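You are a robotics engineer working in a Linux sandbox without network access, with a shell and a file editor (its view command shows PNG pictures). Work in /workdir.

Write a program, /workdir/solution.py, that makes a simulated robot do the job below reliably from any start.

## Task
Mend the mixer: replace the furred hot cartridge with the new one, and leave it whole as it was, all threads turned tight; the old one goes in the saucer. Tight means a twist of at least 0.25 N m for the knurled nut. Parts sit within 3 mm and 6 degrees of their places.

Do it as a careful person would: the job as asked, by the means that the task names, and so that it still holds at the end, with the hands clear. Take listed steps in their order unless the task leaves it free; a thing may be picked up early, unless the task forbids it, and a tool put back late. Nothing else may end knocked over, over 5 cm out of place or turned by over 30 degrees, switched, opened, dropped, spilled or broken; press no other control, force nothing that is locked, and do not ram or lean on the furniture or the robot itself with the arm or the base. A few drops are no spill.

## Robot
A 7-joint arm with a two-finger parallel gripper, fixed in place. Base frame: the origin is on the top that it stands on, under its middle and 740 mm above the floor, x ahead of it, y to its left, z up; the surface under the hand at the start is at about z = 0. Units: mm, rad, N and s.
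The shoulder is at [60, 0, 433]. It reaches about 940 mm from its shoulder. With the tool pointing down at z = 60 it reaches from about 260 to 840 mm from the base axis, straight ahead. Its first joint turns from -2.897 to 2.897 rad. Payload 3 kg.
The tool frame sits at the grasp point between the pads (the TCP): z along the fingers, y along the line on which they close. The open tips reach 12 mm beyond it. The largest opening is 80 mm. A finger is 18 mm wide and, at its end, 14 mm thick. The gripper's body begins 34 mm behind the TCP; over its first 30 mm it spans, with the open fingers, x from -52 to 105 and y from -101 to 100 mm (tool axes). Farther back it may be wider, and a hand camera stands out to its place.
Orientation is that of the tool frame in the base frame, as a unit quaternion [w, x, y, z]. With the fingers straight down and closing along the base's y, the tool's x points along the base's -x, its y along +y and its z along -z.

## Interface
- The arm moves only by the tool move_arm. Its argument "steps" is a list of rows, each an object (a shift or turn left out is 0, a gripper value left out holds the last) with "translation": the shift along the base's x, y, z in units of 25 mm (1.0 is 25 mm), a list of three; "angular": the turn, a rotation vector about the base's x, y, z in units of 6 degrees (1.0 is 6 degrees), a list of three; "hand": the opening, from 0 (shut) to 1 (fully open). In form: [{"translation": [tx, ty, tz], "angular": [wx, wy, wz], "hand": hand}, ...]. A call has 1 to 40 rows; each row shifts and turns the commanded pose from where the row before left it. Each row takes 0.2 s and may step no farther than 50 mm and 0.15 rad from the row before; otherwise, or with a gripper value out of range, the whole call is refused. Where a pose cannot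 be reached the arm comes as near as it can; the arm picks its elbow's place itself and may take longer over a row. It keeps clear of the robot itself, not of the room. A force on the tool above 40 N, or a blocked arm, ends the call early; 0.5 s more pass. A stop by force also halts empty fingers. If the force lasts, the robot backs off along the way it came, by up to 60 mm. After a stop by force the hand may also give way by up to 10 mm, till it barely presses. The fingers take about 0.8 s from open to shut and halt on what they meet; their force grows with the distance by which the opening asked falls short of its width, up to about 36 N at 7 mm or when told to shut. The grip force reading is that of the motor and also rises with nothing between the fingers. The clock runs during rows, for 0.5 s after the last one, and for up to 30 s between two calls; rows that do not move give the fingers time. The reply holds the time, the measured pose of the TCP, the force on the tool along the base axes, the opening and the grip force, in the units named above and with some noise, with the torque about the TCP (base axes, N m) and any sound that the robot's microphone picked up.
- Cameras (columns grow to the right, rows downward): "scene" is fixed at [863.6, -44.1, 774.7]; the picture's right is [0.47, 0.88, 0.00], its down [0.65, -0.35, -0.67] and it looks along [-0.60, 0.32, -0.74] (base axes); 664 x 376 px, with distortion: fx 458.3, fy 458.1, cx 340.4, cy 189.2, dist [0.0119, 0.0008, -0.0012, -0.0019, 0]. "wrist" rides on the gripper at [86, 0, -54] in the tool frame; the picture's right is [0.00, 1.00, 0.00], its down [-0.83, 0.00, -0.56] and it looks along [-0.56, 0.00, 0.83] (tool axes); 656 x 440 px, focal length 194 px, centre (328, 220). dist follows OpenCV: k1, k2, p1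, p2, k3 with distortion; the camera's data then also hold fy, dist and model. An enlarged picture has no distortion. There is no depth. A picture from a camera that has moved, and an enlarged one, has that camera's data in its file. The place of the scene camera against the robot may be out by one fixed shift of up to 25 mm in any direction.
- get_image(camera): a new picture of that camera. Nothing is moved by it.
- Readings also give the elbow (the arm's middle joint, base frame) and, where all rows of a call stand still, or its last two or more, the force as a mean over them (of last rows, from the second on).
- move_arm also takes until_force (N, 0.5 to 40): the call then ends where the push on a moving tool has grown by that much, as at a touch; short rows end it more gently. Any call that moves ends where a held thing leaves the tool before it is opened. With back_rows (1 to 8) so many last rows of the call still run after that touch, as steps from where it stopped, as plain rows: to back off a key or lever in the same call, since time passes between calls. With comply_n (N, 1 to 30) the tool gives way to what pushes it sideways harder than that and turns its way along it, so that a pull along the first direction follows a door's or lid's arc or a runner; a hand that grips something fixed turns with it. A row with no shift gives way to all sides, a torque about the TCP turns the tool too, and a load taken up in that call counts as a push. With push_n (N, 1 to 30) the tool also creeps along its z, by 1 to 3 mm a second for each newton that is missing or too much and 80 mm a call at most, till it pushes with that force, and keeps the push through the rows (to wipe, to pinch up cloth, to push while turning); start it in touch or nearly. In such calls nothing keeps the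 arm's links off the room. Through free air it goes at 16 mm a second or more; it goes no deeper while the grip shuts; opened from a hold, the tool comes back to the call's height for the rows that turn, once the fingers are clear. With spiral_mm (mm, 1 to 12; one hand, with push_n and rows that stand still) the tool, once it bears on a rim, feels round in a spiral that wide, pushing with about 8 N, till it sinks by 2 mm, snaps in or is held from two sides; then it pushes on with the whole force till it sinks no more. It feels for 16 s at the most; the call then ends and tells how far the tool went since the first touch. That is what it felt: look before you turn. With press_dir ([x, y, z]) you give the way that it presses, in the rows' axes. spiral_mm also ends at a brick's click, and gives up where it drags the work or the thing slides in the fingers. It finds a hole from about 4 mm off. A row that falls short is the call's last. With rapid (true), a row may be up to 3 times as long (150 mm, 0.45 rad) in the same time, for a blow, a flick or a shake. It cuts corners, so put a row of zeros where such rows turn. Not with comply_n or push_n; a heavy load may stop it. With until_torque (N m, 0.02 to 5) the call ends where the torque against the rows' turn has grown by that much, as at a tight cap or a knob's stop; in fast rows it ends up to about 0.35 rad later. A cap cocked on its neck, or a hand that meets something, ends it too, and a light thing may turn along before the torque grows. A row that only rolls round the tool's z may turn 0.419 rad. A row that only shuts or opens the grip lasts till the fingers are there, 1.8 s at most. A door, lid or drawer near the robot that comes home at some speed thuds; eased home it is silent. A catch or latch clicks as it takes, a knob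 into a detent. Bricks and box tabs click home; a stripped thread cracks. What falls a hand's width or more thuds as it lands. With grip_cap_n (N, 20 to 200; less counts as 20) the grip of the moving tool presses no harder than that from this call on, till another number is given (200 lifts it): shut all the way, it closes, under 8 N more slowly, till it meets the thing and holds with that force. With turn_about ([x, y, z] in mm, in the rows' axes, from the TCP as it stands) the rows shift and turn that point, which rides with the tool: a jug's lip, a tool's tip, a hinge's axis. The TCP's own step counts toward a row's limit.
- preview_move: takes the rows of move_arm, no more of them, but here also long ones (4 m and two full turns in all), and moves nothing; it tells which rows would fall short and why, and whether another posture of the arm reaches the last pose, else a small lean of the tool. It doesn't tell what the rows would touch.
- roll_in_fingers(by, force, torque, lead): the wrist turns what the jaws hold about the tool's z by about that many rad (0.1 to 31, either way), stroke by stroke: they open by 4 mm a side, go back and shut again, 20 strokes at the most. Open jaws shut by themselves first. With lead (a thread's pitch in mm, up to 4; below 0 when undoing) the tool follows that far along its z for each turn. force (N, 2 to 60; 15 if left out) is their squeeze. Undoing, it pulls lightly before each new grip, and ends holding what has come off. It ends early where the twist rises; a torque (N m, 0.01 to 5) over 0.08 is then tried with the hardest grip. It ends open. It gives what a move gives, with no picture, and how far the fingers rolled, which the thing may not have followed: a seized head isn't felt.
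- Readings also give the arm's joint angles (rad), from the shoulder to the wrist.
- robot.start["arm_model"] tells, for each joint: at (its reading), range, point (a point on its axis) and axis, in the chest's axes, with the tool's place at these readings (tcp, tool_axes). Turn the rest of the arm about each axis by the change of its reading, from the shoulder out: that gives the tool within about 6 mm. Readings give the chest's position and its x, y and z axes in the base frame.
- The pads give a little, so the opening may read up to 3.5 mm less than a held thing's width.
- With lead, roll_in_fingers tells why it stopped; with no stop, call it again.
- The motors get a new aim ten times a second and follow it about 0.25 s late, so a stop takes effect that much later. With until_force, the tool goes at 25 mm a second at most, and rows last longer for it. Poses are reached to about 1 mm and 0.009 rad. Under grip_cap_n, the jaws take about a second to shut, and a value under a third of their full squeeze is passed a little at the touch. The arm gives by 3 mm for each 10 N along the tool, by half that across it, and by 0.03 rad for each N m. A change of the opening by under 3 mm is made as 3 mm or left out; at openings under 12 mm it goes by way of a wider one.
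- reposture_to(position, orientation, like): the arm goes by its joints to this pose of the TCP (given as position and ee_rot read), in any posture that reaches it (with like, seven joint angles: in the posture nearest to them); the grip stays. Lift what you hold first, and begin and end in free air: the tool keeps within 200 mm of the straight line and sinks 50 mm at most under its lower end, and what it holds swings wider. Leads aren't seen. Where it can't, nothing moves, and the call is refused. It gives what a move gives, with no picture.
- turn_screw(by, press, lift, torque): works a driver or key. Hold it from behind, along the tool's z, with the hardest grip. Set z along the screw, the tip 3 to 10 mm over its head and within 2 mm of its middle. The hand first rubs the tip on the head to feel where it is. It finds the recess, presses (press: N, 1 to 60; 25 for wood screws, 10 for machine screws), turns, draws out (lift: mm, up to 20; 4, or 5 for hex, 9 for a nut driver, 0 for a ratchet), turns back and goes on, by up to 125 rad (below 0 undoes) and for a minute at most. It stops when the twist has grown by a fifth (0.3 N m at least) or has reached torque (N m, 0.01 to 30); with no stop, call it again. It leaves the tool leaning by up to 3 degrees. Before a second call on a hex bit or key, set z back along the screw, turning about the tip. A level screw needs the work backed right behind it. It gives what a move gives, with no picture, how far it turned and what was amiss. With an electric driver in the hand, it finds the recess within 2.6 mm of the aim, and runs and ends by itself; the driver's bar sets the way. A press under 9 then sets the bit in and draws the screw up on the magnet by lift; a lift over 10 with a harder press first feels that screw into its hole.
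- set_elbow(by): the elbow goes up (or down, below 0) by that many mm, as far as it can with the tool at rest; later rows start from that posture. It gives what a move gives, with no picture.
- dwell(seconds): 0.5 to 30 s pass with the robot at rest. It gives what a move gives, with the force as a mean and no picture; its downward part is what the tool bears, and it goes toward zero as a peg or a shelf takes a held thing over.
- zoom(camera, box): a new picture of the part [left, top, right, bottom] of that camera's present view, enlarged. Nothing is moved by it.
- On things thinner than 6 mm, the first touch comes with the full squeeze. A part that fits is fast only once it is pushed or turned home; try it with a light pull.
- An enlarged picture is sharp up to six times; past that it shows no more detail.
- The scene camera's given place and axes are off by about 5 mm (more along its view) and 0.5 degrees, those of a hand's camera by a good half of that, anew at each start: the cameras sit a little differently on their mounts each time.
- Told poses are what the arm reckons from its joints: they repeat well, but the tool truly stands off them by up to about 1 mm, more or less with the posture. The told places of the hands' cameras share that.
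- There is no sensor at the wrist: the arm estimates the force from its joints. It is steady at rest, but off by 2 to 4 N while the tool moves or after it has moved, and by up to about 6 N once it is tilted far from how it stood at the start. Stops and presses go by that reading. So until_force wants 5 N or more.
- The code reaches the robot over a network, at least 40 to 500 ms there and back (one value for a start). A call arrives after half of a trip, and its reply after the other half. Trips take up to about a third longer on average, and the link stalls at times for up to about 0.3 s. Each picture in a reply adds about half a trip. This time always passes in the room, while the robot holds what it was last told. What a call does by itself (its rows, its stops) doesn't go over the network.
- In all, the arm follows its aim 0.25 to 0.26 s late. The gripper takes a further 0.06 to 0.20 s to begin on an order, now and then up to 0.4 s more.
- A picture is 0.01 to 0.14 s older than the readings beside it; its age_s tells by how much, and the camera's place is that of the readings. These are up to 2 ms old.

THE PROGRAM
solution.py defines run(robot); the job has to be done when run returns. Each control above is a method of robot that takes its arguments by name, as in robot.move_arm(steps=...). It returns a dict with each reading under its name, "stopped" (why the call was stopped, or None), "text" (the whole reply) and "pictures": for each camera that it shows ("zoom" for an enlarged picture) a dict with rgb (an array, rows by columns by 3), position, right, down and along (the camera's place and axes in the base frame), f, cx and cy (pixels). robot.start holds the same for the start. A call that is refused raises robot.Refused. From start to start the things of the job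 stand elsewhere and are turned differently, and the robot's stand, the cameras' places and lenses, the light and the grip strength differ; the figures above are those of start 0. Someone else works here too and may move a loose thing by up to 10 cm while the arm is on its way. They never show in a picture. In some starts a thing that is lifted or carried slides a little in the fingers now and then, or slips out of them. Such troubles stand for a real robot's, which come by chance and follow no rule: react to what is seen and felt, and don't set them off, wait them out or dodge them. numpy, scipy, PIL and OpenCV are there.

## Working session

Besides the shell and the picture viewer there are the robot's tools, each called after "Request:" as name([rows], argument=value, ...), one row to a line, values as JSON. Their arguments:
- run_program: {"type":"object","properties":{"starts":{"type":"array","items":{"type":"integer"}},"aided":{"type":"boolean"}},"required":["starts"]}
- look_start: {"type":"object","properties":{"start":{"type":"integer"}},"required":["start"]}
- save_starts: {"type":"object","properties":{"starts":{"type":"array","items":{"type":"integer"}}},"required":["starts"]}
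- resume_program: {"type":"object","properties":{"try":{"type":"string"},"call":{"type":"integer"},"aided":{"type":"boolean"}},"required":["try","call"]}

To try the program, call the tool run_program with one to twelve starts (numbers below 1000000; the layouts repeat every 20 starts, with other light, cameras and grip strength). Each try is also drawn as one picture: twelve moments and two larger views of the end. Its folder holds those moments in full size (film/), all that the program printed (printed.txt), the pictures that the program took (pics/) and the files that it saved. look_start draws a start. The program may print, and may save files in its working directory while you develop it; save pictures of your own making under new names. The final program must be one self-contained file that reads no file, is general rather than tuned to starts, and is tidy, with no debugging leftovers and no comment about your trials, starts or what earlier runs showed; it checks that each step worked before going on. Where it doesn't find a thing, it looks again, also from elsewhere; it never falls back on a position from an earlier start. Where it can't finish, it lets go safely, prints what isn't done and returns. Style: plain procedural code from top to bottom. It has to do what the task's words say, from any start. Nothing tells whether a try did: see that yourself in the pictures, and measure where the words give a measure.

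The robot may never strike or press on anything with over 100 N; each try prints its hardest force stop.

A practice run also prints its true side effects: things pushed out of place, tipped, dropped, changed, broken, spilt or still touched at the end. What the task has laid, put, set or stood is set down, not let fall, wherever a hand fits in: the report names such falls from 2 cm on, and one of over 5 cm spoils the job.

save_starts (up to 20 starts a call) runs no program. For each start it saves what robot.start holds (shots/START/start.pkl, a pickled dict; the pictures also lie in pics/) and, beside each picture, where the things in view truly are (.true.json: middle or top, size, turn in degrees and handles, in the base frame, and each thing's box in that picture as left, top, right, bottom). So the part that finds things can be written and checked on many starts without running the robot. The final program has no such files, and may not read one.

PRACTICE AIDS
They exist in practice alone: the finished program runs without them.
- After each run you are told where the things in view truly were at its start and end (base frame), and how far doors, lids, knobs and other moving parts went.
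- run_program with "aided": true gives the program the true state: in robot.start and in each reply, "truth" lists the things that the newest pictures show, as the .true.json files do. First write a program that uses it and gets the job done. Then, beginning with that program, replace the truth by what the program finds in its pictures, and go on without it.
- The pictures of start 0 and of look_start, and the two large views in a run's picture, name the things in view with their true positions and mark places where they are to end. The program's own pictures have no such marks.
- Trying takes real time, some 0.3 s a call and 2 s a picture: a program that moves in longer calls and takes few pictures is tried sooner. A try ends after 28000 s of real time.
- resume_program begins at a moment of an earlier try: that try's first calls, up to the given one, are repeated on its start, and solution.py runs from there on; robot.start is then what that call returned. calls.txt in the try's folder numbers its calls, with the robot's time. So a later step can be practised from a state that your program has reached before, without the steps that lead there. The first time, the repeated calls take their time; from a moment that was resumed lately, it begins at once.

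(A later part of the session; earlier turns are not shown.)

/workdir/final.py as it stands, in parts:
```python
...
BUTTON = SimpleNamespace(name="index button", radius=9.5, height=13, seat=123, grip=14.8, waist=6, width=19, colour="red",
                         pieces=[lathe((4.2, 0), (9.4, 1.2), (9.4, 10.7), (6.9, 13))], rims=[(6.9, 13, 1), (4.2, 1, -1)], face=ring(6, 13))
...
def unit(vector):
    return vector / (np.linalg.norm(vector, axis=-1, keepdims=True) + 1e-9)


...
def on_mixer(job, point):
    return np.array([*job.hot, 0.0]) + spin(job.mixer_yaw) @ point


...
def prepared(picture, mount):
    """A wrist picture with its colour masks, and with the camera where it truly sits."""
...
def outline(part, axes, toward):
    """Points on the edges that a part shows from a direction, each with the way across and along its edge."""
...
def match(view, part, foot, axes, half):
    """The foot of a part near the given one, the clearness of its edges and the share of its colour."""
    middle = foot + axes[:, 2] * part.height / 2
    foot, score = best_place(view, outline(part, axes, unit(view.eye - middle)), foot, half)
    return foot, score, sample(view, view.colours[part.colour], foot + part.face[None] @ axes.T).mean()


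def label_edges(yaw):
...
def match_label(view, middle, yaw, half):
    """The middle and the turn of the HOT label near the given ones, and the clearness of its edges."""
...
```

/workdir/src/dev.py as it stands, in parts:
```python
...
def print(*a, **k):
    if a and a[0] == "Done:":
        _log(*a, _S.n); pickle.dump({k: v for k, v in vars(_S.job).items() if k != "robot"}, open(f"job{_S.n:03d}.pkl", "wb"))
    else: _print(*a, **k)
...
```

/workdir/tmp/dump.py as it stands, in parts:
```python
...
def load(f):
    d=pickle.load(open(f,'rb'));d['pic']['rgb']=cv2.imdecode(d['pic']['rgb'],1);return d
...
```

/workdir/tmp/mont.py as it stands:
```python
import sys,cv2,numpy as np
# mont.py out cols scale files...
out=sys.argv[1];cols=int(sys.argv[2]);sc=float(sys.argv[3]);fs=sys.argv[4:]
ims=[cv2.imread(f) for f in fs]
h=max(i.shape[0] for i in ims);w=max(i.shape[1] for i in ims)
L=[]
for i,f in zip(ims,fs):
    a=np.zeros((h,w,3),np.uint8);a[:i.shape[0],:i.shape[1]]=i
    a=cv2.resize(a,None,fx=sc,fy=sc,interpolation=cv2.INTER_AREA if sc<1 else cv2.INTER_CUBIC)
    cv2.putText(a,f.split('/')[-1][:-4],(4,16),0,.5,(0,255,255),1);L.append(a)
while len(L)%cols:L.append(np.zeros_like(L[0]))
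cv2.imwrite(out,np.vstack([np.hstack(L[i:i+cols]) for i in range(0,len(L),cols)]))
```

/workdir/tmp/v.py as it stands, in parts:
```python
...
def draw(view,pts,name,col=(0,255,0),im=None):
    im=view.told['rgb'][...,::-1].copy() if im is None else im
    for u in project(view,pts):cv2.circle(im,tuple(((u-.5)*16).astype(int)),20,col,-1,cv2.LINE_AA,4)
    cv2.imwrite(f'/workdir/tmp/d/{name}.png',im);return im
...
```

```bash
cd /workdir
grep -v "^    #" runs/035_start205/log.txt | cut -c1-200; ls runs/035_start205/*.pkl; tail -12 runs/035_start206/log.txt | cut -c1-220
```

```text
11 track True 0.63 hot err [5.1 0.1] yaw -14.4/-15.0
16   match saucer [753.4 282.4   0. ] yaw -0 up 1.0 (0.65, 0.95)
19   match saucer [745.7 285.8   0. ] yaw -0 up 1.0 (0.63, 0.87)
22   match saucer [740.2 288.7   0. ] yaw -0 up 1.0 (0.65, 0.84)
22 survey ['saucer [753.4 282.4   0. ] yaw -0 up 1.0', 'new cartridge [195.6 286.4   4. ] yaw 65 up 1.0 true [190.0, 283.0, 34.0] yaw -10.0 tilt 0']
22 Done: find the things 16
29 track True 0.65 hot err [ 4.7 -0.2] yaw -14.7/-15.0
41   match index button [394.6 340.3 123. ] yaw -0 up 1.0 true [394.0, 337.0, 129.0] yaw -15.0 tilt 0 (0.51, 1.0)
41   match index button [397.  339.7 123. ] yaw -0 up 1.0 true [394.0, 337.0, 129.0] yaw -15.0 tilt 0 (0.46, 1.0)
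41   match index button [398.2 337.6 123. ] yaw -0 up 1.0 true [394.0, 337.0, 129.0] yaw -15.0 tilt 0 (0.46, 1.0)
41   match index button [397.9 335.5 123. ] yaw -0 up 1.0 true [394.0, 337.0, 129.0] yaw -15.0 tilt 0 (0.48, 1.0)
41 mount [ 1.14 -1.48 -2.42  0.3  -0.07 -0.07] label [ -0.  -39.8  35. ] hot err [1.1 0.1] yaw -14.7/-15.0
41   match index button [395.  337.4 123. ] yaw -0 up 1.0 true [394.0, 337.0, 129.0] yaw -15.0 tilt 0 (0.52, 1.0)
41   match index button [395.2 337.2 123. ] yaw -0 up 1.0 true [394.0, 337.0, 129.0] yaw -15.0 tilt 0 (0.48, 1.0)
41   match index button [395.2 337.2 123. ] yaw -0 up 1.0 true [394.0, 337.0, 129.0] yaw -15.0 tilt 0 (0.49, 1.0)
41   match index button [395.2 337.2 123. ] yaw -0 up 1.0 true [394.0, 337.0, 129.0] yaw -15.0 tilt 0 (0.51, 1.0)
41 mount [ 1.15 -1.68 -1.93  0.29 -0.07 -0.07] label [ -0.  -39.8  35. ] hot err [1.1 0.2] yaw -14.7/-15.0
44 track True 0.47 hot err [0.6 0.8] yaw -14.1/-15.0
52   match index button [395.2 337.  123. ] yaw -0 up 1.0 true [394.0, 338.0, 129.0] yaw -15.0 tilt 0 (0.5, 1.0)
52   match index button [395.  336.9 123. ] yaw -0 up 1.0 true [394.0, 338.0, 129.0] yaw -15.0 tilt 0 (0.47, 1.0)
52   match index button [395.  337.1 123. ] yaw -0 up 1.0 true [394.0, 338.0, 129.0] yaw -15.0 tilt 0 (0.46, 1.0)
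52   match index button [395.1 337.2 123. ] yaw -0 up 1.0 true [394.0, 338.0, 129.0] yaw -15.0 tilt 0 (0.47, 1.0)
52   match index button [393.9 339.8 123. ] yaw -0 up 1.0 true [394.0, 338.0, 129.0] yaw -15.0 tilt 0 (0.39, 1.0)
52   match index button [393.4 336.3 123. ] yaw -0 up 1.0 true [394.0, 338.0, 129.0] yaw -15.0 tilt 0 (0.37, 1.0)
52   match index button [392.9 338.1 123. ] yaw -0 up 1.0 true [394.0, 338.0, 129.0] yaw -15.0 tilt 0 (0.4, 1.0)
runs/035_start205/d004_overview.pkl
runs/035_start205/d007_track_mixer.pkl
runs/035_start205/d010_overview.pkl
runs/035_start205/d013_overview.pkl
runs/035_start205/d016_overview.pkl
runs/035_start205/d019_track_mixer.pkl
runs/035_start205/d022_calibrate.pkl
runs/035_start205/d023_calibrate.pkl
runs/035_start205/d025_calibrate.pkl
runs/035_start205/d026_calibrate.pkl
runs/035_start205/d028_calibrate.pkl
runs/035_start205/d029_calibrate.pkl
runs/035_start205/d031_calibrate.pkl
runs/035_start205/d032_calibrate.pkl
runs/035_start205/d035_track_mixer.pkl
runs/035_start205/d038_calibrate.pkl
runs/035_start205/d039_calibrate.pkl
runs/035_start205/d041_calibrate.pkl
runs/035_start205/d042_calibrate.pkl
runs/035_start205/d044_calibrate.pkl
runs/035_start205/d045_calibrate.pkl
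runs/035_start205/job016.pkl
    #350 568 put_on move p[477.2, 98.2, 141.9] o17.8 F[0.5, -0.8, 0.0] Tz0.02 q[0.1, 0.3, 0.1, 2.6, -0.2, 0.2, 0.2] 
    #351 569 put_on move p[478.1, 97.5, 137.6] o17.8 F[0.8, -1.1, -0.3] Tz0.02 q[0.1, 0.3, 0.1, 2.6, -0.2, 0.2, 0.2] ['heard: snap', 'stopped in row 5: the force on the tool changed by as much as was aske']
    #352 570 refit move p[477.3, 97.9, 137.6] o37.0 F[0.3, -1.3, -0.9] Tz0.06 q[0.1, 0.3, 0.1, 2.6, -0.2, 0.2, 0.2] 
    #353 571 refit move p[475.9, 97.7, 169.8] o37.0 F[0.4, -2.1, -1.7] Tz-0.01 q[0.0, 0.2, 0.2, 2.6, -0.1, 0.3, 0.2] 
    #355 573 go_over_valve move p[476.2, 98.4, 169.4] o79.9 F[0.5, -2.4, -1.4] Tz0.03 q[0.0, 0.2, 0.2, 2.6, -0.1, 0.3, 0.2] 
573 track True 0.68 hot err [0.8 0.1] yaw 8.1/9.0
    #357 575 go_over_valve move p[477.0, 97.7, 169.5] o79.9 F[0.8, -1.7, -1.4] Tz0.02 q[0.0, 0.2, 0.2, 2.6, -0.1, 0.3, 0.2] 
575   match index button [477.1  97.8 123. ] yaw 8 up 1.0 true [477.0, 97.0, 129.0] yaw 9.0 tilt 0 (0.63, 1.0)
575 Done: fit the index button 358
575 Done: press the index button home 358
    #359 576 leave move p[477.0, 97.8, 169.7] o79.9 F[1.0, -1.7, -1.4] Tz0.01 q[0.0, 0.2, 0.2, 2.6, -0.1, 0.3, 0.2] 
    #360 582 leave move p[476.9, 98.2, 300.4] o79.9 F[1.3, -2.5, -1.7] Tz-0.02 q[0.0, -0.1, 0.2, 2.6, 0.1, 0.7, 0.0] 
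```

View /workdir/runs/035_start206/film.png

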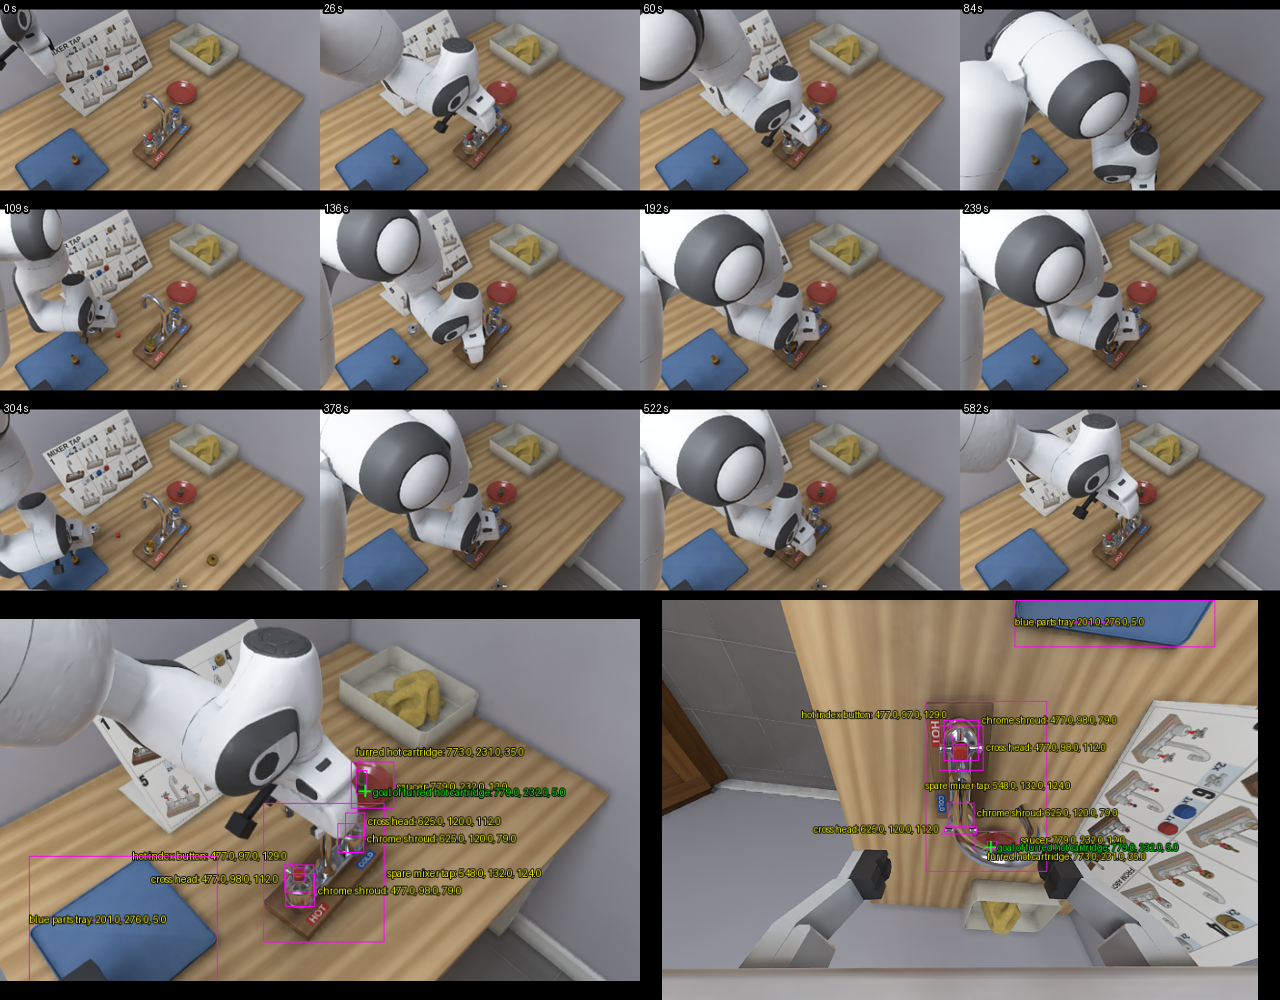

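```bash
cd /workdir && cat tmp/v.py; cat tmp/dump.py; rm -f tmp/d/*; python tmp/dump.py runs/035_start205/d0{19,22,23,35,38,39,41,42,44,45}*.pkl; ls tmp/d; python tmp/mont.py tmp/m.png 4 0.5 tmp/d/*.png
```

```text
import sys,glob,pickle,time
sys.path.insert(0,'/workdir/tmp');from dump import load
exec(open('/workdir/final.py').read())
np.set_printoptions(suppress=True,linewidth=170)
def draw(view,pts,name,col=(0,255,0),im=None):
    im=view.told['rgb'][...,::-1].copy() if im is None else im
    for u in project(view,pts):cv2.circle(im,tuple(((u-.5)*16).astype(int)),20,col,-1,cv2.LINE_AA,4)
    cv2.imwrite(f'/workdir/tmp/d/{name}.png',im);return im
def tr(d,n):return [t for t in d['truth'] if t['name']==n]
def mixer(d):
    m=tr(d,'spare mixer tap')[0];return SimpleNamespace(mixer_yaw=m['yaw'],hot=np.array(m['centre'][:2])+spin(m['yaw'])[:2,:2]@[-75,-23.7])
import sys,pickle,cv2,glob,os,numpy as np
# dump.py run pattern... -> tmp/d/<run>_<name>.png
os.makedirs('tmp/d',exist_ok=True)
def load(f):
    d=pickle.load(open(f,'rb'));d['pic']['rgb']=cv2.imdecode(d['pic']['rgb'],1);return d
if __name__=='__main__':
    for f in sys.argv[1:]:
        d=load(f);o='tmp/d/'+f.split('/')[-2][:3]+'_'+os.path.basename(f)[:-4]+'.png'
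        cv2.imwrite(o,d['pic']['rgb'][...,::-1]);print(o)
tmp/d/035_d019_track_mixer.png
tmp/d/035_d022_calibrate.png
tmp/d/035_d023_calibrate.png
tmp/d/035_d035_track_mixer.png
tmp/d/035_d038_calibrate.png
tmp/d/035_d039_calibrate.png
tmp/d/035_d041_calibrate.png
tmp/d/035_d042_calibrate.png
tmp/d/035_d044_calibrate.png
tmp/d/035_d045_calibrate.png
035_d019_track_mixer.png
035_d022_calibrate.png
035_d023_calibrate.png
035_d035_track_mixer.png
035_d038_calibrate.png
035_d039_calibrate.png
035_d041_calibrate.png
035_d042_calibrate.png
035_d044_calibrate.png
035_d045_calibrate.png
```

View /workdir/tmp/m.png

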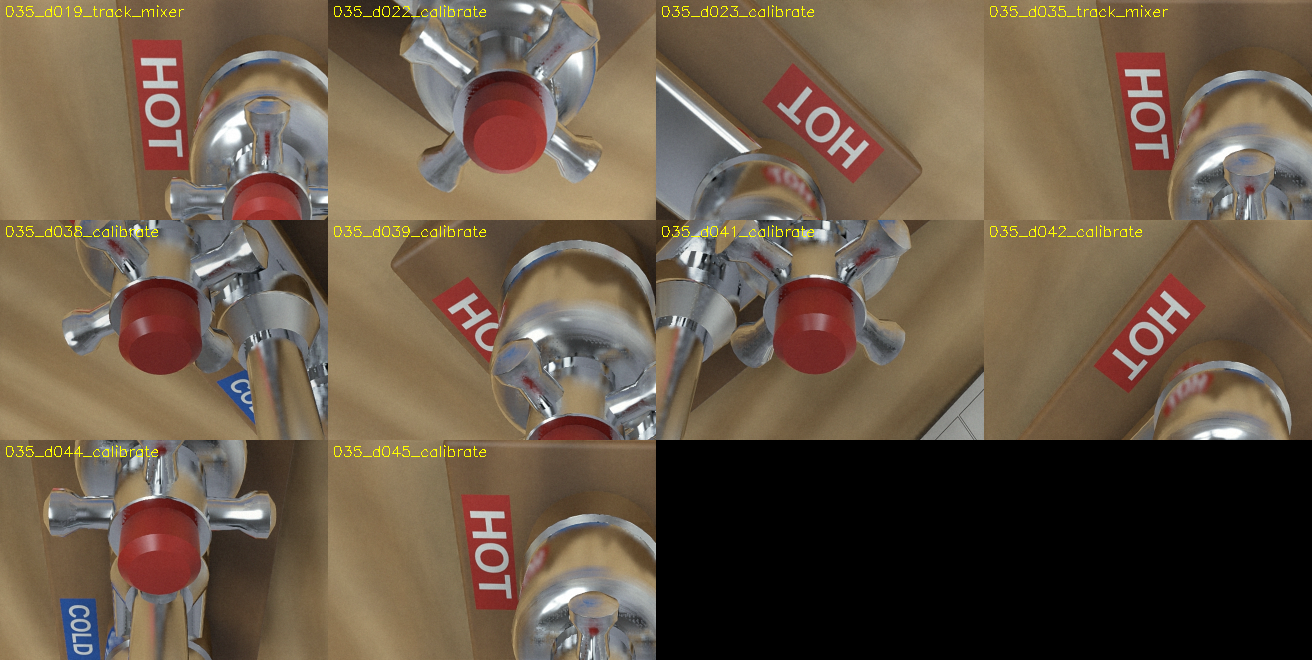

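```bash
cd /workdir && cat > tmp/t13.py <<'E'
exec(open('/workdir/tmp/v.py').read())
import os
os.system('rm -f /workdir/tmp/d/*')
R='/workdir/runs/035_start205/'
for n in (19,35,39,42,45):
    d=load(glob.glob(R+f'd{n:03d}*')[0]);v=prepared(d['pic'],d['mount'])
    job=SimpleNamespace(hot=d['hot'],mixer_yaw=d['yaw'])
    for half in (12,6,3):
        m,y,s=match_label(v,on_mixer(job,d['label']),d['yaw'],half);print(n,half,np.round(m,1),round(y,1),round(s,2))
    draw(v,m+label_edges(y)[0],f'l{n}')
for n in (22,38,41,44):
    d=load(glob.glob(R+f'd{n:03d}*')[0]);v=prepared(d['pic'],d['mount'])
    for half in (12,6,3):
        f,s,sh=match(v,BUTTON,np.array([*d['hot'],123]),np.eye(3),half);print(n,half,np.round(f,1),round(s,2))
    draw(v,f+outline(BUTTON,np.eye(3),unit(v.eye-f))[0],f'b{n}')
E
python tmp/t13.py; python tmp/mont.py tmp/m.png 3 0.65 tmp/d/*.png; grep "^    #" runs/035_start205/log.txt | tail -14 | cut -c1-200
```

```text
19 12 [388.3 297.1  35. ] -14.4 0.64
19 6 [388.3 297.2  35. ] -14.7 0.64
19 3 [388.3 297.2  35. ] -14.7 0.64
35 12 [384.9 299.1  35. ] -14.1 0.47
35 6 [383.6 299.4  35. ] -14.4 0.46
35 3 [384.8 299.2  35. ] -14.1 0.47
39 12 [385.4 299.8  35. ] -14.8 0.38
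39 6 [385.4 299.9  35. ] -14.8 0.38
39 3 [385.4 299.9  35. ] -14.8 0.38
42 12 [384.1 299.4  35. ] -14.8 0.51
42 6 [384.1 299.3  35. ] -14.8 0.51
42 3 [384.1 299.4  35. ] -14.8 0.51
45 12 [383.9 299.9  35. ] -14.4 0.49
45 6 [383.9 299.9  35. ] -14.4 0.49
45 3 [383.9 299.9  35. ] -14.4 0.49
22 12 [394.6 340.4 123. ] 0.5
22 6 [394.6 340.4 123. ] 0.5
22 3 [395.1 339.3 123. ] 0.31
38 12 [393.4 339.3 123. ] 0.4
38 6 [393.9 339.7 123. ] 0.4
38 3 [393.9 339.7 123. ] 0.39
41 12 [393.4 336.3 123. ] 0.37
41 6 [393.  336.7 123. ] 0.37
41 3 [393.  336.8 123. ] 0.38
44 12 [392.9 338.1 123. ] 0.4
44 6 [392.9 338.1 123. ] 0.4
44 3 [393.  338.1 123. ] 0.4
    #15 22 overview move p[93.2, 368.5, 480.3] o80.1 F[2.3, -0.4, 1.3] Tz0.02 q[1.6, -0.6, -0.1, 2.5, -0.0, 1.2, 0.0] 
    #18 29 go_over_valve move p[399.1, 336.4, 244.6] o80.1 F[0.4, -1.3, -0.1] Tz-0.06 q[1.2, 0.1, -0.4, 2.5, 0.1, 0.6, 1.0] 
    #20 30 go_over_valve move p[398.9, 336.6, 244.7] o80.1 F[0.4, -1.3, -0.1] Tz-0.06 q[1.2, 0.1, -0.4, 2.5, 0.1, 0.6, 1.0] 
    #21 34 calibrate move p[399.0, 336.0, 244.8] o80.1 F[1.7, -0.9, 0.2] Tz0.1 q[0.9, 0.1, -0.2, 2.5, 0.0, 0.5, -1.3] 
    #24 36 calibrate move p[398.0, 337.0, 244.6] o80.1 F[1.8, -2.3, -0.4] Tz0.05 q[1.0, 0.1, -0.2, 2.5, 0.0, 0.5, -0.5] 
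    #27 38 calibrate move p[398.4, 336.8, 245.4] o80.1 F[2.1, -0.8, -0.4] Tz0.14 q[1.1, 0.1, -0.3, 2.5, 0.1, 0.5, 0.3] 
    #30 41 calibrate move p[398.7, 336.5, 245.2] o80.1 F[1.2, 0.3, -0.5] Tz-0.15 q[1.2, 0.1, -0.4, 2.5, 0.1, 0.5, 1.0] 
    #34 44 go_over_valve move p[395.4, 337.6, 164.7] o80.1 F[0.8, -1.7, 0.1] Tz0.11 q[1.1, 0.3, -0.3, 2.5, 0.3, 0.4, 0.8] 
    #36 45 go_over_valve move p[394.7, 338.0, 165.0] o80.1 F[0.8, -1.8, 0.0] Tz0.09 q[1.1, 0.3, -0.3, 2.5, 0.3, 0.4, 0.8] 
    #37 47 calibrate move p[392.9, 339.5, 165.2] o80.1 F[-3.0, 1.9, 1.1] Tz0.43 q[1.3, 0.4, -0.4, 2.5, 0.4, 0.4, 1.4] 
    #40 50 calibrate move p[394.5, 338.1, 165.1] o80.1 F[2.5, 0.7, 0.6] Tz-0.13 q[1.0, 0.3, -0.2, 2.5, 0.2, 0.4, 0.2] 
    #43 52 calibrate move p[394.8, 337.7, 164.8] o80.1 F[2.2, -1.1, 0.9] Tz0.02 q[1.1, 0.3, -0.3, 2.5, 0.3, 0.4, 0.8] 
    #46 55 leave move p[394.9, 337.7, 164.9] o80.1 F[2.3, -1.2, 0.9] Tz0.02 q[1.1, 0.3, -0.3, 2.5, 0.3, 0.4, 0.8] 
    #47 61 leave move p[395.0, 337.8, 300.6] o80.1 F[0.9, -0.1, -1.0] Tz0.0 q[1.2, -0.0, -0.4, 2.5, -0.0, 0.7, 1.0] 
```

View /workdir/tmp/m.png

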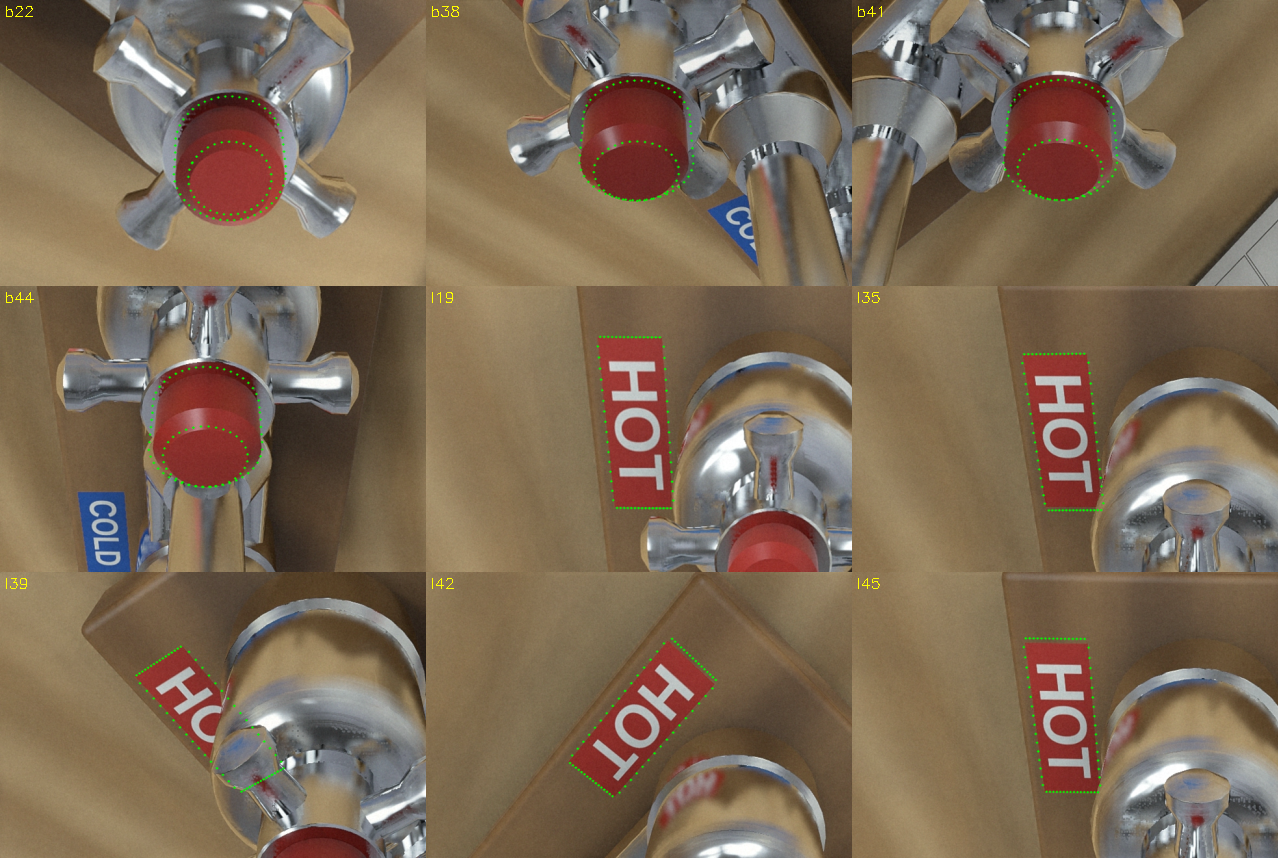

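```bash
cd /workdir && for s in 200 201 202 203 204 205 206 207 208 209 210 211; do echo == $s; grep "mount" runs/035_start$s/log.txt | sed -n '2p;4p' | cut -c1-130; grep -E "#.* (calibrate|go_over_valve) " runs/035_start$s/log.txt | grep -B1 -m3 "calibrate.*16[45]\.[0-9]\]" | sed -E 's/ +/ /g' | cut -c1-130 | head -3; grep track runs/035_start$s/log.txt | awk '{printf "%s ", $4}'; echo; done
```

```text
== 200
39 mount [-2.36 -0.84  0.62 -0.09  0.01  0.04] label [  0.  -40.5  35. ] hot err [-1.4  0.7] yaw -29.5/-30.0
51 mount [-2.91 -0.93 -1.07 -0.2   0.11  0.11] label [ -0.4 -40.6  35. ] hot err [-1.6  0.7] yaw -29.5/-30.0
 #36 44 go_over_valve move p[297.5, 290.9, 165.2] o80.0 F[-1.7, 0.1, -0.5] Tz0.07 q[0.1, 0.2, 0.7, 2.8, -0.6, 0.2, 1.8] 
 #37 46 calibrate move p[296.8, 290.7, 164.9] o80.0 F[-2.9, 3.3, -3.1] Tz0.44 q[0.6, 0.2, 0.2, 2.8, -0.2, 0.2, 2.1] 
 #40 49 calibrate move p[298.0, 291.2, 165.1] o80.0 F[-0.2, 2.6, 0.4] Tz-0.1 q[0.5, 0.2, 0.4, 2.8, -0.3, 0.2, 0.9] 
0.68 0.72 0.7 0.72 0.72 0.71 0.73 0.72 0.72 0.72 0.74 0.72 0.72 0.71 0.72 0.72 0.73 0.73 
== 201
44 mount [-0.56 -1.67  2.75 -0.16 -0.09 -0.05] label [ -0.2 -40.4  35. ] hot err [-0.1  0.1] yaw 75.4/76.0
61 mount [-0.6  -1.96  0.22 -0.37 -0.09 -0.04] label [ -0.8 -40.7  35. ] hot err [-0.5  0.4] yaw 75.4/75.0
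 #36 51 go_over_valve move p[239.5, 397.8, 164.8] o80.0 F[-1.1, 1.6, 0.7] Tz0.13 q[1.1, 0.3, 0.1, 2.6, -0.0, 0.3, -0.1] 
 #37 53 calibrate move p[238.1, 396.1, 164.4] o80.0 F[-1.6, -4.8, -1.3] Tz0.67 q[1.2, 0.3, -0.0, 2.6, 0.0, 0.3, 0.4] 
 #40 58 calibrate move p[239.8, 398.6, 165.5] o80.0 F[0.6, 1.2, 0.6] Tz0.24 q[0.9, 0.3, 0.2, 2.6, -0.2, 0.3, -0.8] 
0.65 0.76 0.66 0.75 0.74 0.75 0.76 0.76 0.77 0.77 0.77 0.76 0.77 0.76 0.75 0.75 0.75 0.76 0.76 0.76 
== 202
44 mount [-0.11 -0.36  0.74 -0.04  0.3   0.16] label [  0.1 -40.6  35. ] hot err [0.4 0. ] yaw -29.3/-29.0
58 mount [-0.04 -0.32 -0.56 -0.1   0.28  0.15] label [  0.  -40.8  35. ] hot err [-0.7  0.6] yaw -29.3/-29.0
 #36 50 go_over_valve move p[429.8, 213.6, 165.3] o80.0 F[1.1, -0.4, -0.7] Tz0.01 q[0.4, 0.2, 0.1, 2.6, -0.1, 0.3, 1.1] 
 #37 52 calibrate move p[428.2, 215.8, 165.0] o80.0 F[-4.8, 5.3, 0.4] Tz0.64 q[0.6, 0.2, -0.1, 2.6, 0.0, 0.3, 1.6] 
 #40 55 calibrate move p[429.8, 213.4, 164.6] o80.0 F[-0.4, -0.3, 0.4] Tz-0.03 q[0.3, 0.3, 0.2, 2.6, -0.2, 0.3, 0.4] 
0.64 0.73 0.71 0.72 0.72 0.73 0.74 0.74 0.74 0.74 0.75 0.75 0.74 0.69 0.7 0.7 0.7 0.69 
== 203
44 mount [-1.13 -0.05 -0.02  0.01 -0.05 -0.01] label [ -0.2 -40.2  35. ] hot err [ 0.5 -0.6] yaw -8.0/-8.0
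59 mount [-1.1  -0.04 -2.29 -0.11 -0.06 -0.02] label [ -0.5 -40.7  35. ] hot err [ 0.5 -1. ] yaw -8.2/-8.0
 #36 50 go_over_valve move p[442.6, 317.1, 165.1] o80.0 F[1.0, -0.6, 0.9] Tz0.1 q[0.2, 0.4, 0.4, 2.4, -0.4, 0.4, 1.1] 
 #37 52 calibrate move p[440.7, 319.0, 164.8] o80.0 F[-4.8, 4.7, -1.5] Tz0.92 q[0.4, 0.4, 0.3, 2.4, -0.3, 0.4, 1.6] 
 #40 56 calibrate move p[442.9, 316.8, 165.1] o80.0 F[2.3, -1.0, -0.9] Tz0.09 q[0.1, 0.4, 0.5, 2.4, -0.5, 0.4, 0.5] 
0.65 0.74 0.7 0.73 0.73 0.74 0.75 0.75 0.75 0.75 0.76 0.75 0.75 0.72 0.73 0.73 0.73 0.72 
== 204
37 mount [ 0.05 -2.43 -0.9   0.11 -0.02 -0.01] label [ -0.1 -40.4  35. ] hot err [-0.4 -0. ] yaw 81.0/81.0
50 mount [ 0.44 -2.7  -4.39 -0.12 -0.1  -0.07] label [ -0.7 -41.1  35. ] hot err [-0.2  0.3] yaw 81.0/81.0
 #36 42 go_over_valve move p[99.8, 486.8, 165.3] o80.0 F[1.9, -1.2, 0.8] Tz0.03 q[1.2, 0.4, 0.3, 2.4, -0.3, 0.4, 0.3] 
 #37 44 calibrate move p[97.4, 483.8, 164.2] o80.0 F[-2.1, -7.2, 0.0] Tz0.71 q[1.3, 0.4, 0.2, 2.4, -0.2, 0.3, 0.8] 
 #40 48 calibrate move p[99.7, 486.6, 165.1] o80.0 F[-0.8, 0.1, -2.5] Tz0.04 q[1.0, 0.4, 0.4, 2.4, -0.4, 0.4, -0.4] 
0.69 0.74 0.64 0.73 0.71 0.73 0.74 0.74 0.74 0.73 0.74 0.73 0.73 0.73 0.74 0.72 0.73 0.73 
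== 205
41 mount [ 1.15 -1.68 -1.93  0.29 -0.07 -0.07] label [ -0.  -39.8  35. ] hot err [1.1 0.2] yaw -14.7/-15.0
 #36 45 go_over_valve move p[394.7, 338.0, 165.0] o80.1 F[0.8, -1.8, 0.0] Tz0.09 q[1.1, 0.3, -0.3, 2.5, 0.3, 0.4, 0.8] 
 #37 47 calibrate move p[392.9, 339.5, 165.2] o80.1 F[-3.0, 1.9, 1.1] Tz0.43 q[1.3, 0.4, -0.4, 2.5, 0.4, 0.4, 1.4] 
 #40 50 calibrate move p[394.5, 338.1, 165.1] o80.1 F[2.5, 0.7, 0.6] Tz-0.13 q[1.0, 0.3, -0.2, 2.5, 0.2, 0.4, 0.2] 
0.63 0.65 0.47 
== 206
37 mount [-1.85  2.83  2.47 -0.92 -0.05 -0.  ] label [  0.4 -42.4  35. ] hot err [0.3 0.8] yaw 8.6/9.0
49 mount [-2.42  3.07  8.98 -0.61  0.09  0.09] label [ -0.6 -41.2  35. ] hot err [0.4 1.1] yaw 8.4/8.0
 #36 42 go_over_valve move p[476.6, 97.8, 164.7] o79.9 F[1.3, -3.0, 1.4] Tz0.03 q[0.4, 0.3, -0.2, 2.6, 0.2, 0.3, -0.0] 
 #37 44 calibrate move p[474.1, 97.8, 164.5] o79.9 F[-3.5, -0.1, -0.1] Tz0.44 q[0.5, 0.3, -0.3, 2.6, 0.2, 0.3, 0.5] 
 #40 47 calibrate move p[476.1, 97.2, 165.0] o79.9 F[1.0, -2.5, 0.2] Tz0.01 q[0.3, 0.2, -0.0, 2.6, 0.0, 0.3, -0.7] 
0.61 0.56 0.55 0.67 0.66 0.66 0.69 0.68 0.69 0.69 0.72 0.68 0.7 0.68 0.67 0.69 0.67 0.68 
== 207
32 mount [ 0.9   0.29  2.59 -0.41  0.18  0.09] label [ -0.2 -41.4  35. ] hot err [ 0.3 -1.4] yaw 52.3/52.0
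44 mount [ 1.03  0.3   2.79 -0.39  0.14  0.08] label [ -0.9 -41.4  35. ] hot err [ 0.  -0.8] yaw 52.3/52.0
 #36 37 go_over_valve move p[169.2, 280.7, 165.2] o80.0 F[0.7, 0.5, -0.3] Tz0.01 q[1.2, 0.0, 0.0, 3.0, -0.0, 0.1, 0.3] 
 #37 38 calibrate move p[167.0, 279.7, 164.8] o80.0 F[-6.2, -2.9, -0.3] Tz0.7 q[1.2, 0.0, 0.0, 3.0, -0.0, 0.1, 0.9] 
 #40 42 calibrate move p[169.0, 280.8, 164.7] o80.0 F[-0.9, 1.3, -0.5] Tz-0.02 q[1.0, 0.0, 0.2, 3.0, -0.1, 0.1, -0.4] 
0.65 0.67 0.71 0.7 0.71 0.71 0.74 0.74 0.74 0.73 0.75 0.74 0.74 0.7 0.7 0.7 0.72 0.7 
== 208
40 mount [ 0.13 -0.23  0.47 -0.01 -0.03 -0.02] label [  0.  -40.4  35. ] hot err [0.8 0.1] yaw -26.7/-27.0
52 mount [ 0.05  0.06 -2.61 -0.12 -0.01 -0.01] label [ -0.7 -40.8  35. ] hot err [ 0.2 -0.1] yaw -26.7/-27.0
 #36 44 go_over_valve move p[508.2, 209.1, 165.0] o79.9 F[1.9, 0.8, -1.7] Tz0.06 q[0.8, 0.4, -0.3, 2.4, 0.3, 0.4, 0.7] 
 #37 46 calibrate move p[506.3, 211.4, 165.2] o79.9 F[-3.6, 6.0, -1.0] Tz0.83 q[0.9, 0.4, -0.4, 2.4, 0.4, 0.4, 1.2] 
 #40 49 calibrate move p[508.6, 209.1, 165.1] o79.9 F[0.7, -0.3, -2.4] Tz-0.05 q[0.6, 0.4, -0.2, 2.4, 0.1, 0.4, 0.1] 
0.66 0.72 0.63 0.73 0.73 0.72 0.75 0.75 0.75 0.75 0.76 0.74 0.75 0.74 0.74 0.74 0.75 0.74 
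== 209
45 mount [ 2.89 -0.26  2.33 -0.36  0.09  0.01] label [ -0.2 -41.   35. ] hot err [-1.2  0.1] yaw -37.7/-38.0
57 mount [ 2.96 -0.22  2.13 -0.36  0.07  0.01] label [ -0.3 -41.   35. ] hot err [-1.4  0.7] yaw -37.7/-38.0
 #42 50 go_over_valve move p[329.1, 166.7, 165.3] o79.9 F[0.2, -0.1, 2.2] Tz-0.08 q[-0.2, 0.1, 0.6, 3.0, -0.4, 0.1, 1.5] 
 #43 52 calibrate move p[327.0, 167.7, 165.7] o79.9 F[-4.0, 4.7, 0.4] Tz0.53 q[-0.1, 0.1, 0.5, 3.0, -0.3, 0.1, 2.0] 
 #46 55 calibrate move p[328.4, 166.3, 165.2] o79.9 F[-1.0, 1.4, 0.3] Tz-0.12 q[-0.3, 0.1, 0.7, 3.0, -0.5, 0.1, 0.8] 
0.05 0.63 0.71 0.67 0.67 0.66 0.68 0.72 0.72 0.72 0.72 0.72 0.71 0.71 0.67 0.66 0.66 0.66 0.66 
== 210
34 mount [ 4.27  0.1  -1.81  0.14  0.11  0.03] label [  0.  -40.3  35. ] hot err [0.  0.6] yaw 45.6/46.0
45 mount [ 4.34 -0.15 -4.75 -0.06  0.1   0.04] label [ -0.4 -40.6  35. ] hot err [0.2 0.7] yaw 45.6/45.0
 #36 38 go_over_valve move p[216.8, 414.0, 165.3] o79.9 F[-2.3, -0.4, 2.2] Tz0.08 q[1.3, 0.3, -0.1, 2.6, 0.1, 0.3, 0.4] 
 #37 40 calibrate move p[213.5, 413.1, 165.1] o79.9 F[-9.9, -2.7, 4.8] Tz1.02 q[1.4, 0.3, -0.2, 2.6, 0.1, 0.3, 0.9] 
 #40 43 calibrate move p[216.7, 414.1, 165.3] o79.9 F[-0.7, 1.9, 0.2] Tz0.05 q[1.1, 0.3, 0.1, 2.6, -0.1, 0.3, -0.3] 
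0.66 0.69 0.6 0.7 0.68 0.67 0.75 0.74 0.74 0.74 0.75 0.74 0.74 0.69 0.68 0.69 0.67 0.68 
== 211
38 mount [ 2.43 -1.56  2.31 -0.17  0.04 -0.  ] label [ -0.1 -40.8  35. ] hot err [-0.4  1. ] yaw -50.7/-51.0
50 mount [ 2.21 -1.69  0.45 -0.3   0.08  0.03] label [ -0.8 -40.9  35. ] hot err [0.4 1.1] yaw -50.8/-51.0
 #36 43 go_over_valve move p[474.4, -76.4, 165.4] o80.2 F[-0.4, -0.9, 2.5] Tz-0.06 q[0.0, 0.2, -0.2, 2.6, 0.2, 0.3, 0.6] 
 #37 45 calibrate move p[474.2, -73.5, 165.0] o80.2 F[-0.2, 5.2, 2.6] Tz0.54 q[0.2, 0.2, -0.3, 2.6, 0.2, 0.3, 1.1] 
 #40 48 calibrate move p[474.8, -76.4, 165.6] o80.2 F[-0.2, -0.5, -0.1] Tz0.07 q[-0.1, 0.2, -0.0, 2.6, 0.0, 0.3, -0.1] 
0.63 0.71 0.68 0.69 0.7 0.67 0.73 0.72 0.73 0.73 0.75 0.74 0.73 0.7 0.72 0.71 0.71 0.71 
```

```bash
cd /workdir && cat > tmp/contacts.py <<'E'
import re,sys,glob,collections,numpy as np
S=collections.defaultdict(list)
for f in sys.argv[1:]:
    for l in open(f+'/log.txt'):
        m=re.match(r'\s+#(\d+) (\d+) (\S+) (\S+) p\[(.*?)\] o(\S+) F\[(.*?)\] Tz(\S+) q\[(.*?)\] ?(.*)',l)
        if m:
            p=eval(m[5]);F=np.array(eval(m[7]));S[m[3]].append((np.hypot(*F[:2]),abs(float(m[8])),F[2],f[-3:],int(m[1]),p[2],float(m[6]),m[10][:40]))
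for k,v in S.items():
    a=np.array([x[:3] for x in v]);print(f"{k:18s} n{len(v):4d} Fxy p50 {np.median(a[:,0]):.1f} p95 {np.percentile(a[:,0],95):.1f} max {a[:,0].max():.1f} | Tz p95 {np.percentile(a[:,1],95):.2f} max {a[:,1].max():.2f} | Fz {a[:,2].min():.1f}..{a[:,2].max():.1f}", [(x[3],x[4],round(x[0],1),x[1],x[5],x[6]) for x in sorted(v,key=lambda x:-x[0]-8*x[1])[:3] if x[0]>5.5 or x[1]>.4])
E
python tmp/contacts.py runs/035_start2* | sed 's/np.float64//g' | cut -c1-260
```

```text
survey             n  12 Fxy p50 0.9 p95 2.7 max 3.0 | Tz p95 0.27 max 0.29 | Fz -2.8..1.1 []
overview           n  49 Fxy p50 1.4 p95 2.8 max 3.0 | Tz p95 0.18 max 0.25 | Fz -3.9..1.7 []
find_mixer         n  13 Fxy p50 1.3 p95 3.2 max 3.6 | Tz p95 0.13 max 0.13 | Fz -3.0..2.2 []
go_over_valve      n 383 Fxy p50 1.6 p95 2.9 max 4.1 | Tz p95 0.22 max 0.30 | Fz -4.5..3.7 []
calibrate          n  84 Fxy p50 1.7 p95 6.8 max 10.3 | Tz p95 0.70 max 1.02 | Fz -3.3..4.8 [('210', 37, (10.3), 1.02, 165.1, 79.9), ('203', 37, (6.7), 0.92, 164.8, 80.0), ('208', 37, (7.0), 0.83, 165.2, 79.9)]
take_off           n 220 Fxy p50 1.4 p95 2.9 max 7.0 | Tz p95 0.24 max 0.36 | Fz -3.9..6.3 [('206', 93, (7.0), 0.08, 90.4, 40.3)]
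park               n  88 Fxy p50 1.5 p95 3.2 max 3.8 | Tz p95 0.26 max 0.40 | Fz -3.1..3.7 []
lower_onto         n 110 Fxy p50 1.5 p95 3.0 max 3.8 | Tz p95 0.22 max 0.31 | Fz -2.3..4.3 []
unscrew            n 223 Fxy p50 3.0 p95 7.1 max 8.6 | Tz p95 0.19 max 0.26 | Fz -13.8..5.0 [('206', 126, (8.4), 0.14, 93.4, 39.3), ('206', 144, (8.6), 0.07, 93.7, 39.3), ('206', 130, (7.9), 0.15, 93.5, 40.3)]
regrip_nut         n 996 Fxy p50 1.7 p95 4.5 max 8.5 | Tz p95 0.21 max 0.35 | Fz -4.0..5.3 [('206', 147, (8.5), 0.04, 93.0, 40.6), ('204', 329, (7.3), 0.17, 89.8, 40.3), ('204', 313, (7.6), 0.08, 91.4, 39.9)]
lay_in_saucer      n  53 Fxy p50 1.4 p95 2.8 max 3.4 | Tz p95 0.23 max 0.35 | Fz -3.4..3.2 []
pick               n 222 Fxy p50 1.6 p95 3.1 max 4.2 | Tz p95 0.24 max 0.36 | Fz -3.3..4.3 []
sightings          n   6 Fxy p50 1.2 p95 1.3 max 1.3 | Tz p95 0.17 max 0.17 | Fz -1.4..0.3 []
inspect            n  24 Fxy p50 1.7 p95 3.0 max 3.5 | Tz p95 0.14 max 0.18 | Fz -2.4..1.4 []
put_on             n 118 Fxy p50 1.5 p95 3.7 max 4.6 | Tz p95 0.20 max 0.34 | Fz -4.0..13.9 []
refit              n 110 Fxy p50 1.6 p95 3.0 max 3.7 | Tz p95 0.23 max 0.33 | Fz -3.4..2.6 []
tighten            n 177 Fxy p50 2.1 p95 5.9 max 7.5 | Tz p95 0.28 max 0.53 | Fz -4.6..10.5 [('207', 323, (5.9), 0.53, 91.1, 39.4), ('206', 228, (6.0), 0.26, 94.7, 39.3), ('202', 267, (7.5), 0.05, 91.1, 39.4)]
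leave              n  24 Fxy p50 1.4 p95 2.8 max 3.0 | Tz p95 0.21 max 0.23 | Fz -2.8..0.9 []
press_button_home  n   6 Fxy p50 1.0 p95 1.4 max 1.4 | Tz p95 0.14 max 0.15 | Fz -1.7..5.0 []
take_askew         n  12 Fxy p50 1.4 p95 2.3 max 2.4 | Tz p95 0.25 max 0.25 | Fz -4.0..0.6 []
raise_elbow        n   2 Fxy p50 1.8 p95 2.8 max 2.9 | Tz p95 0.10 max 0.10 | Fz -1.1..-0.2 []
set_right          n  17 Fxy p50 1.3 p95 2.6 max 2.9 | Tz p95 0.18 max 0.20 | Fz -2.7..2.4 []
```

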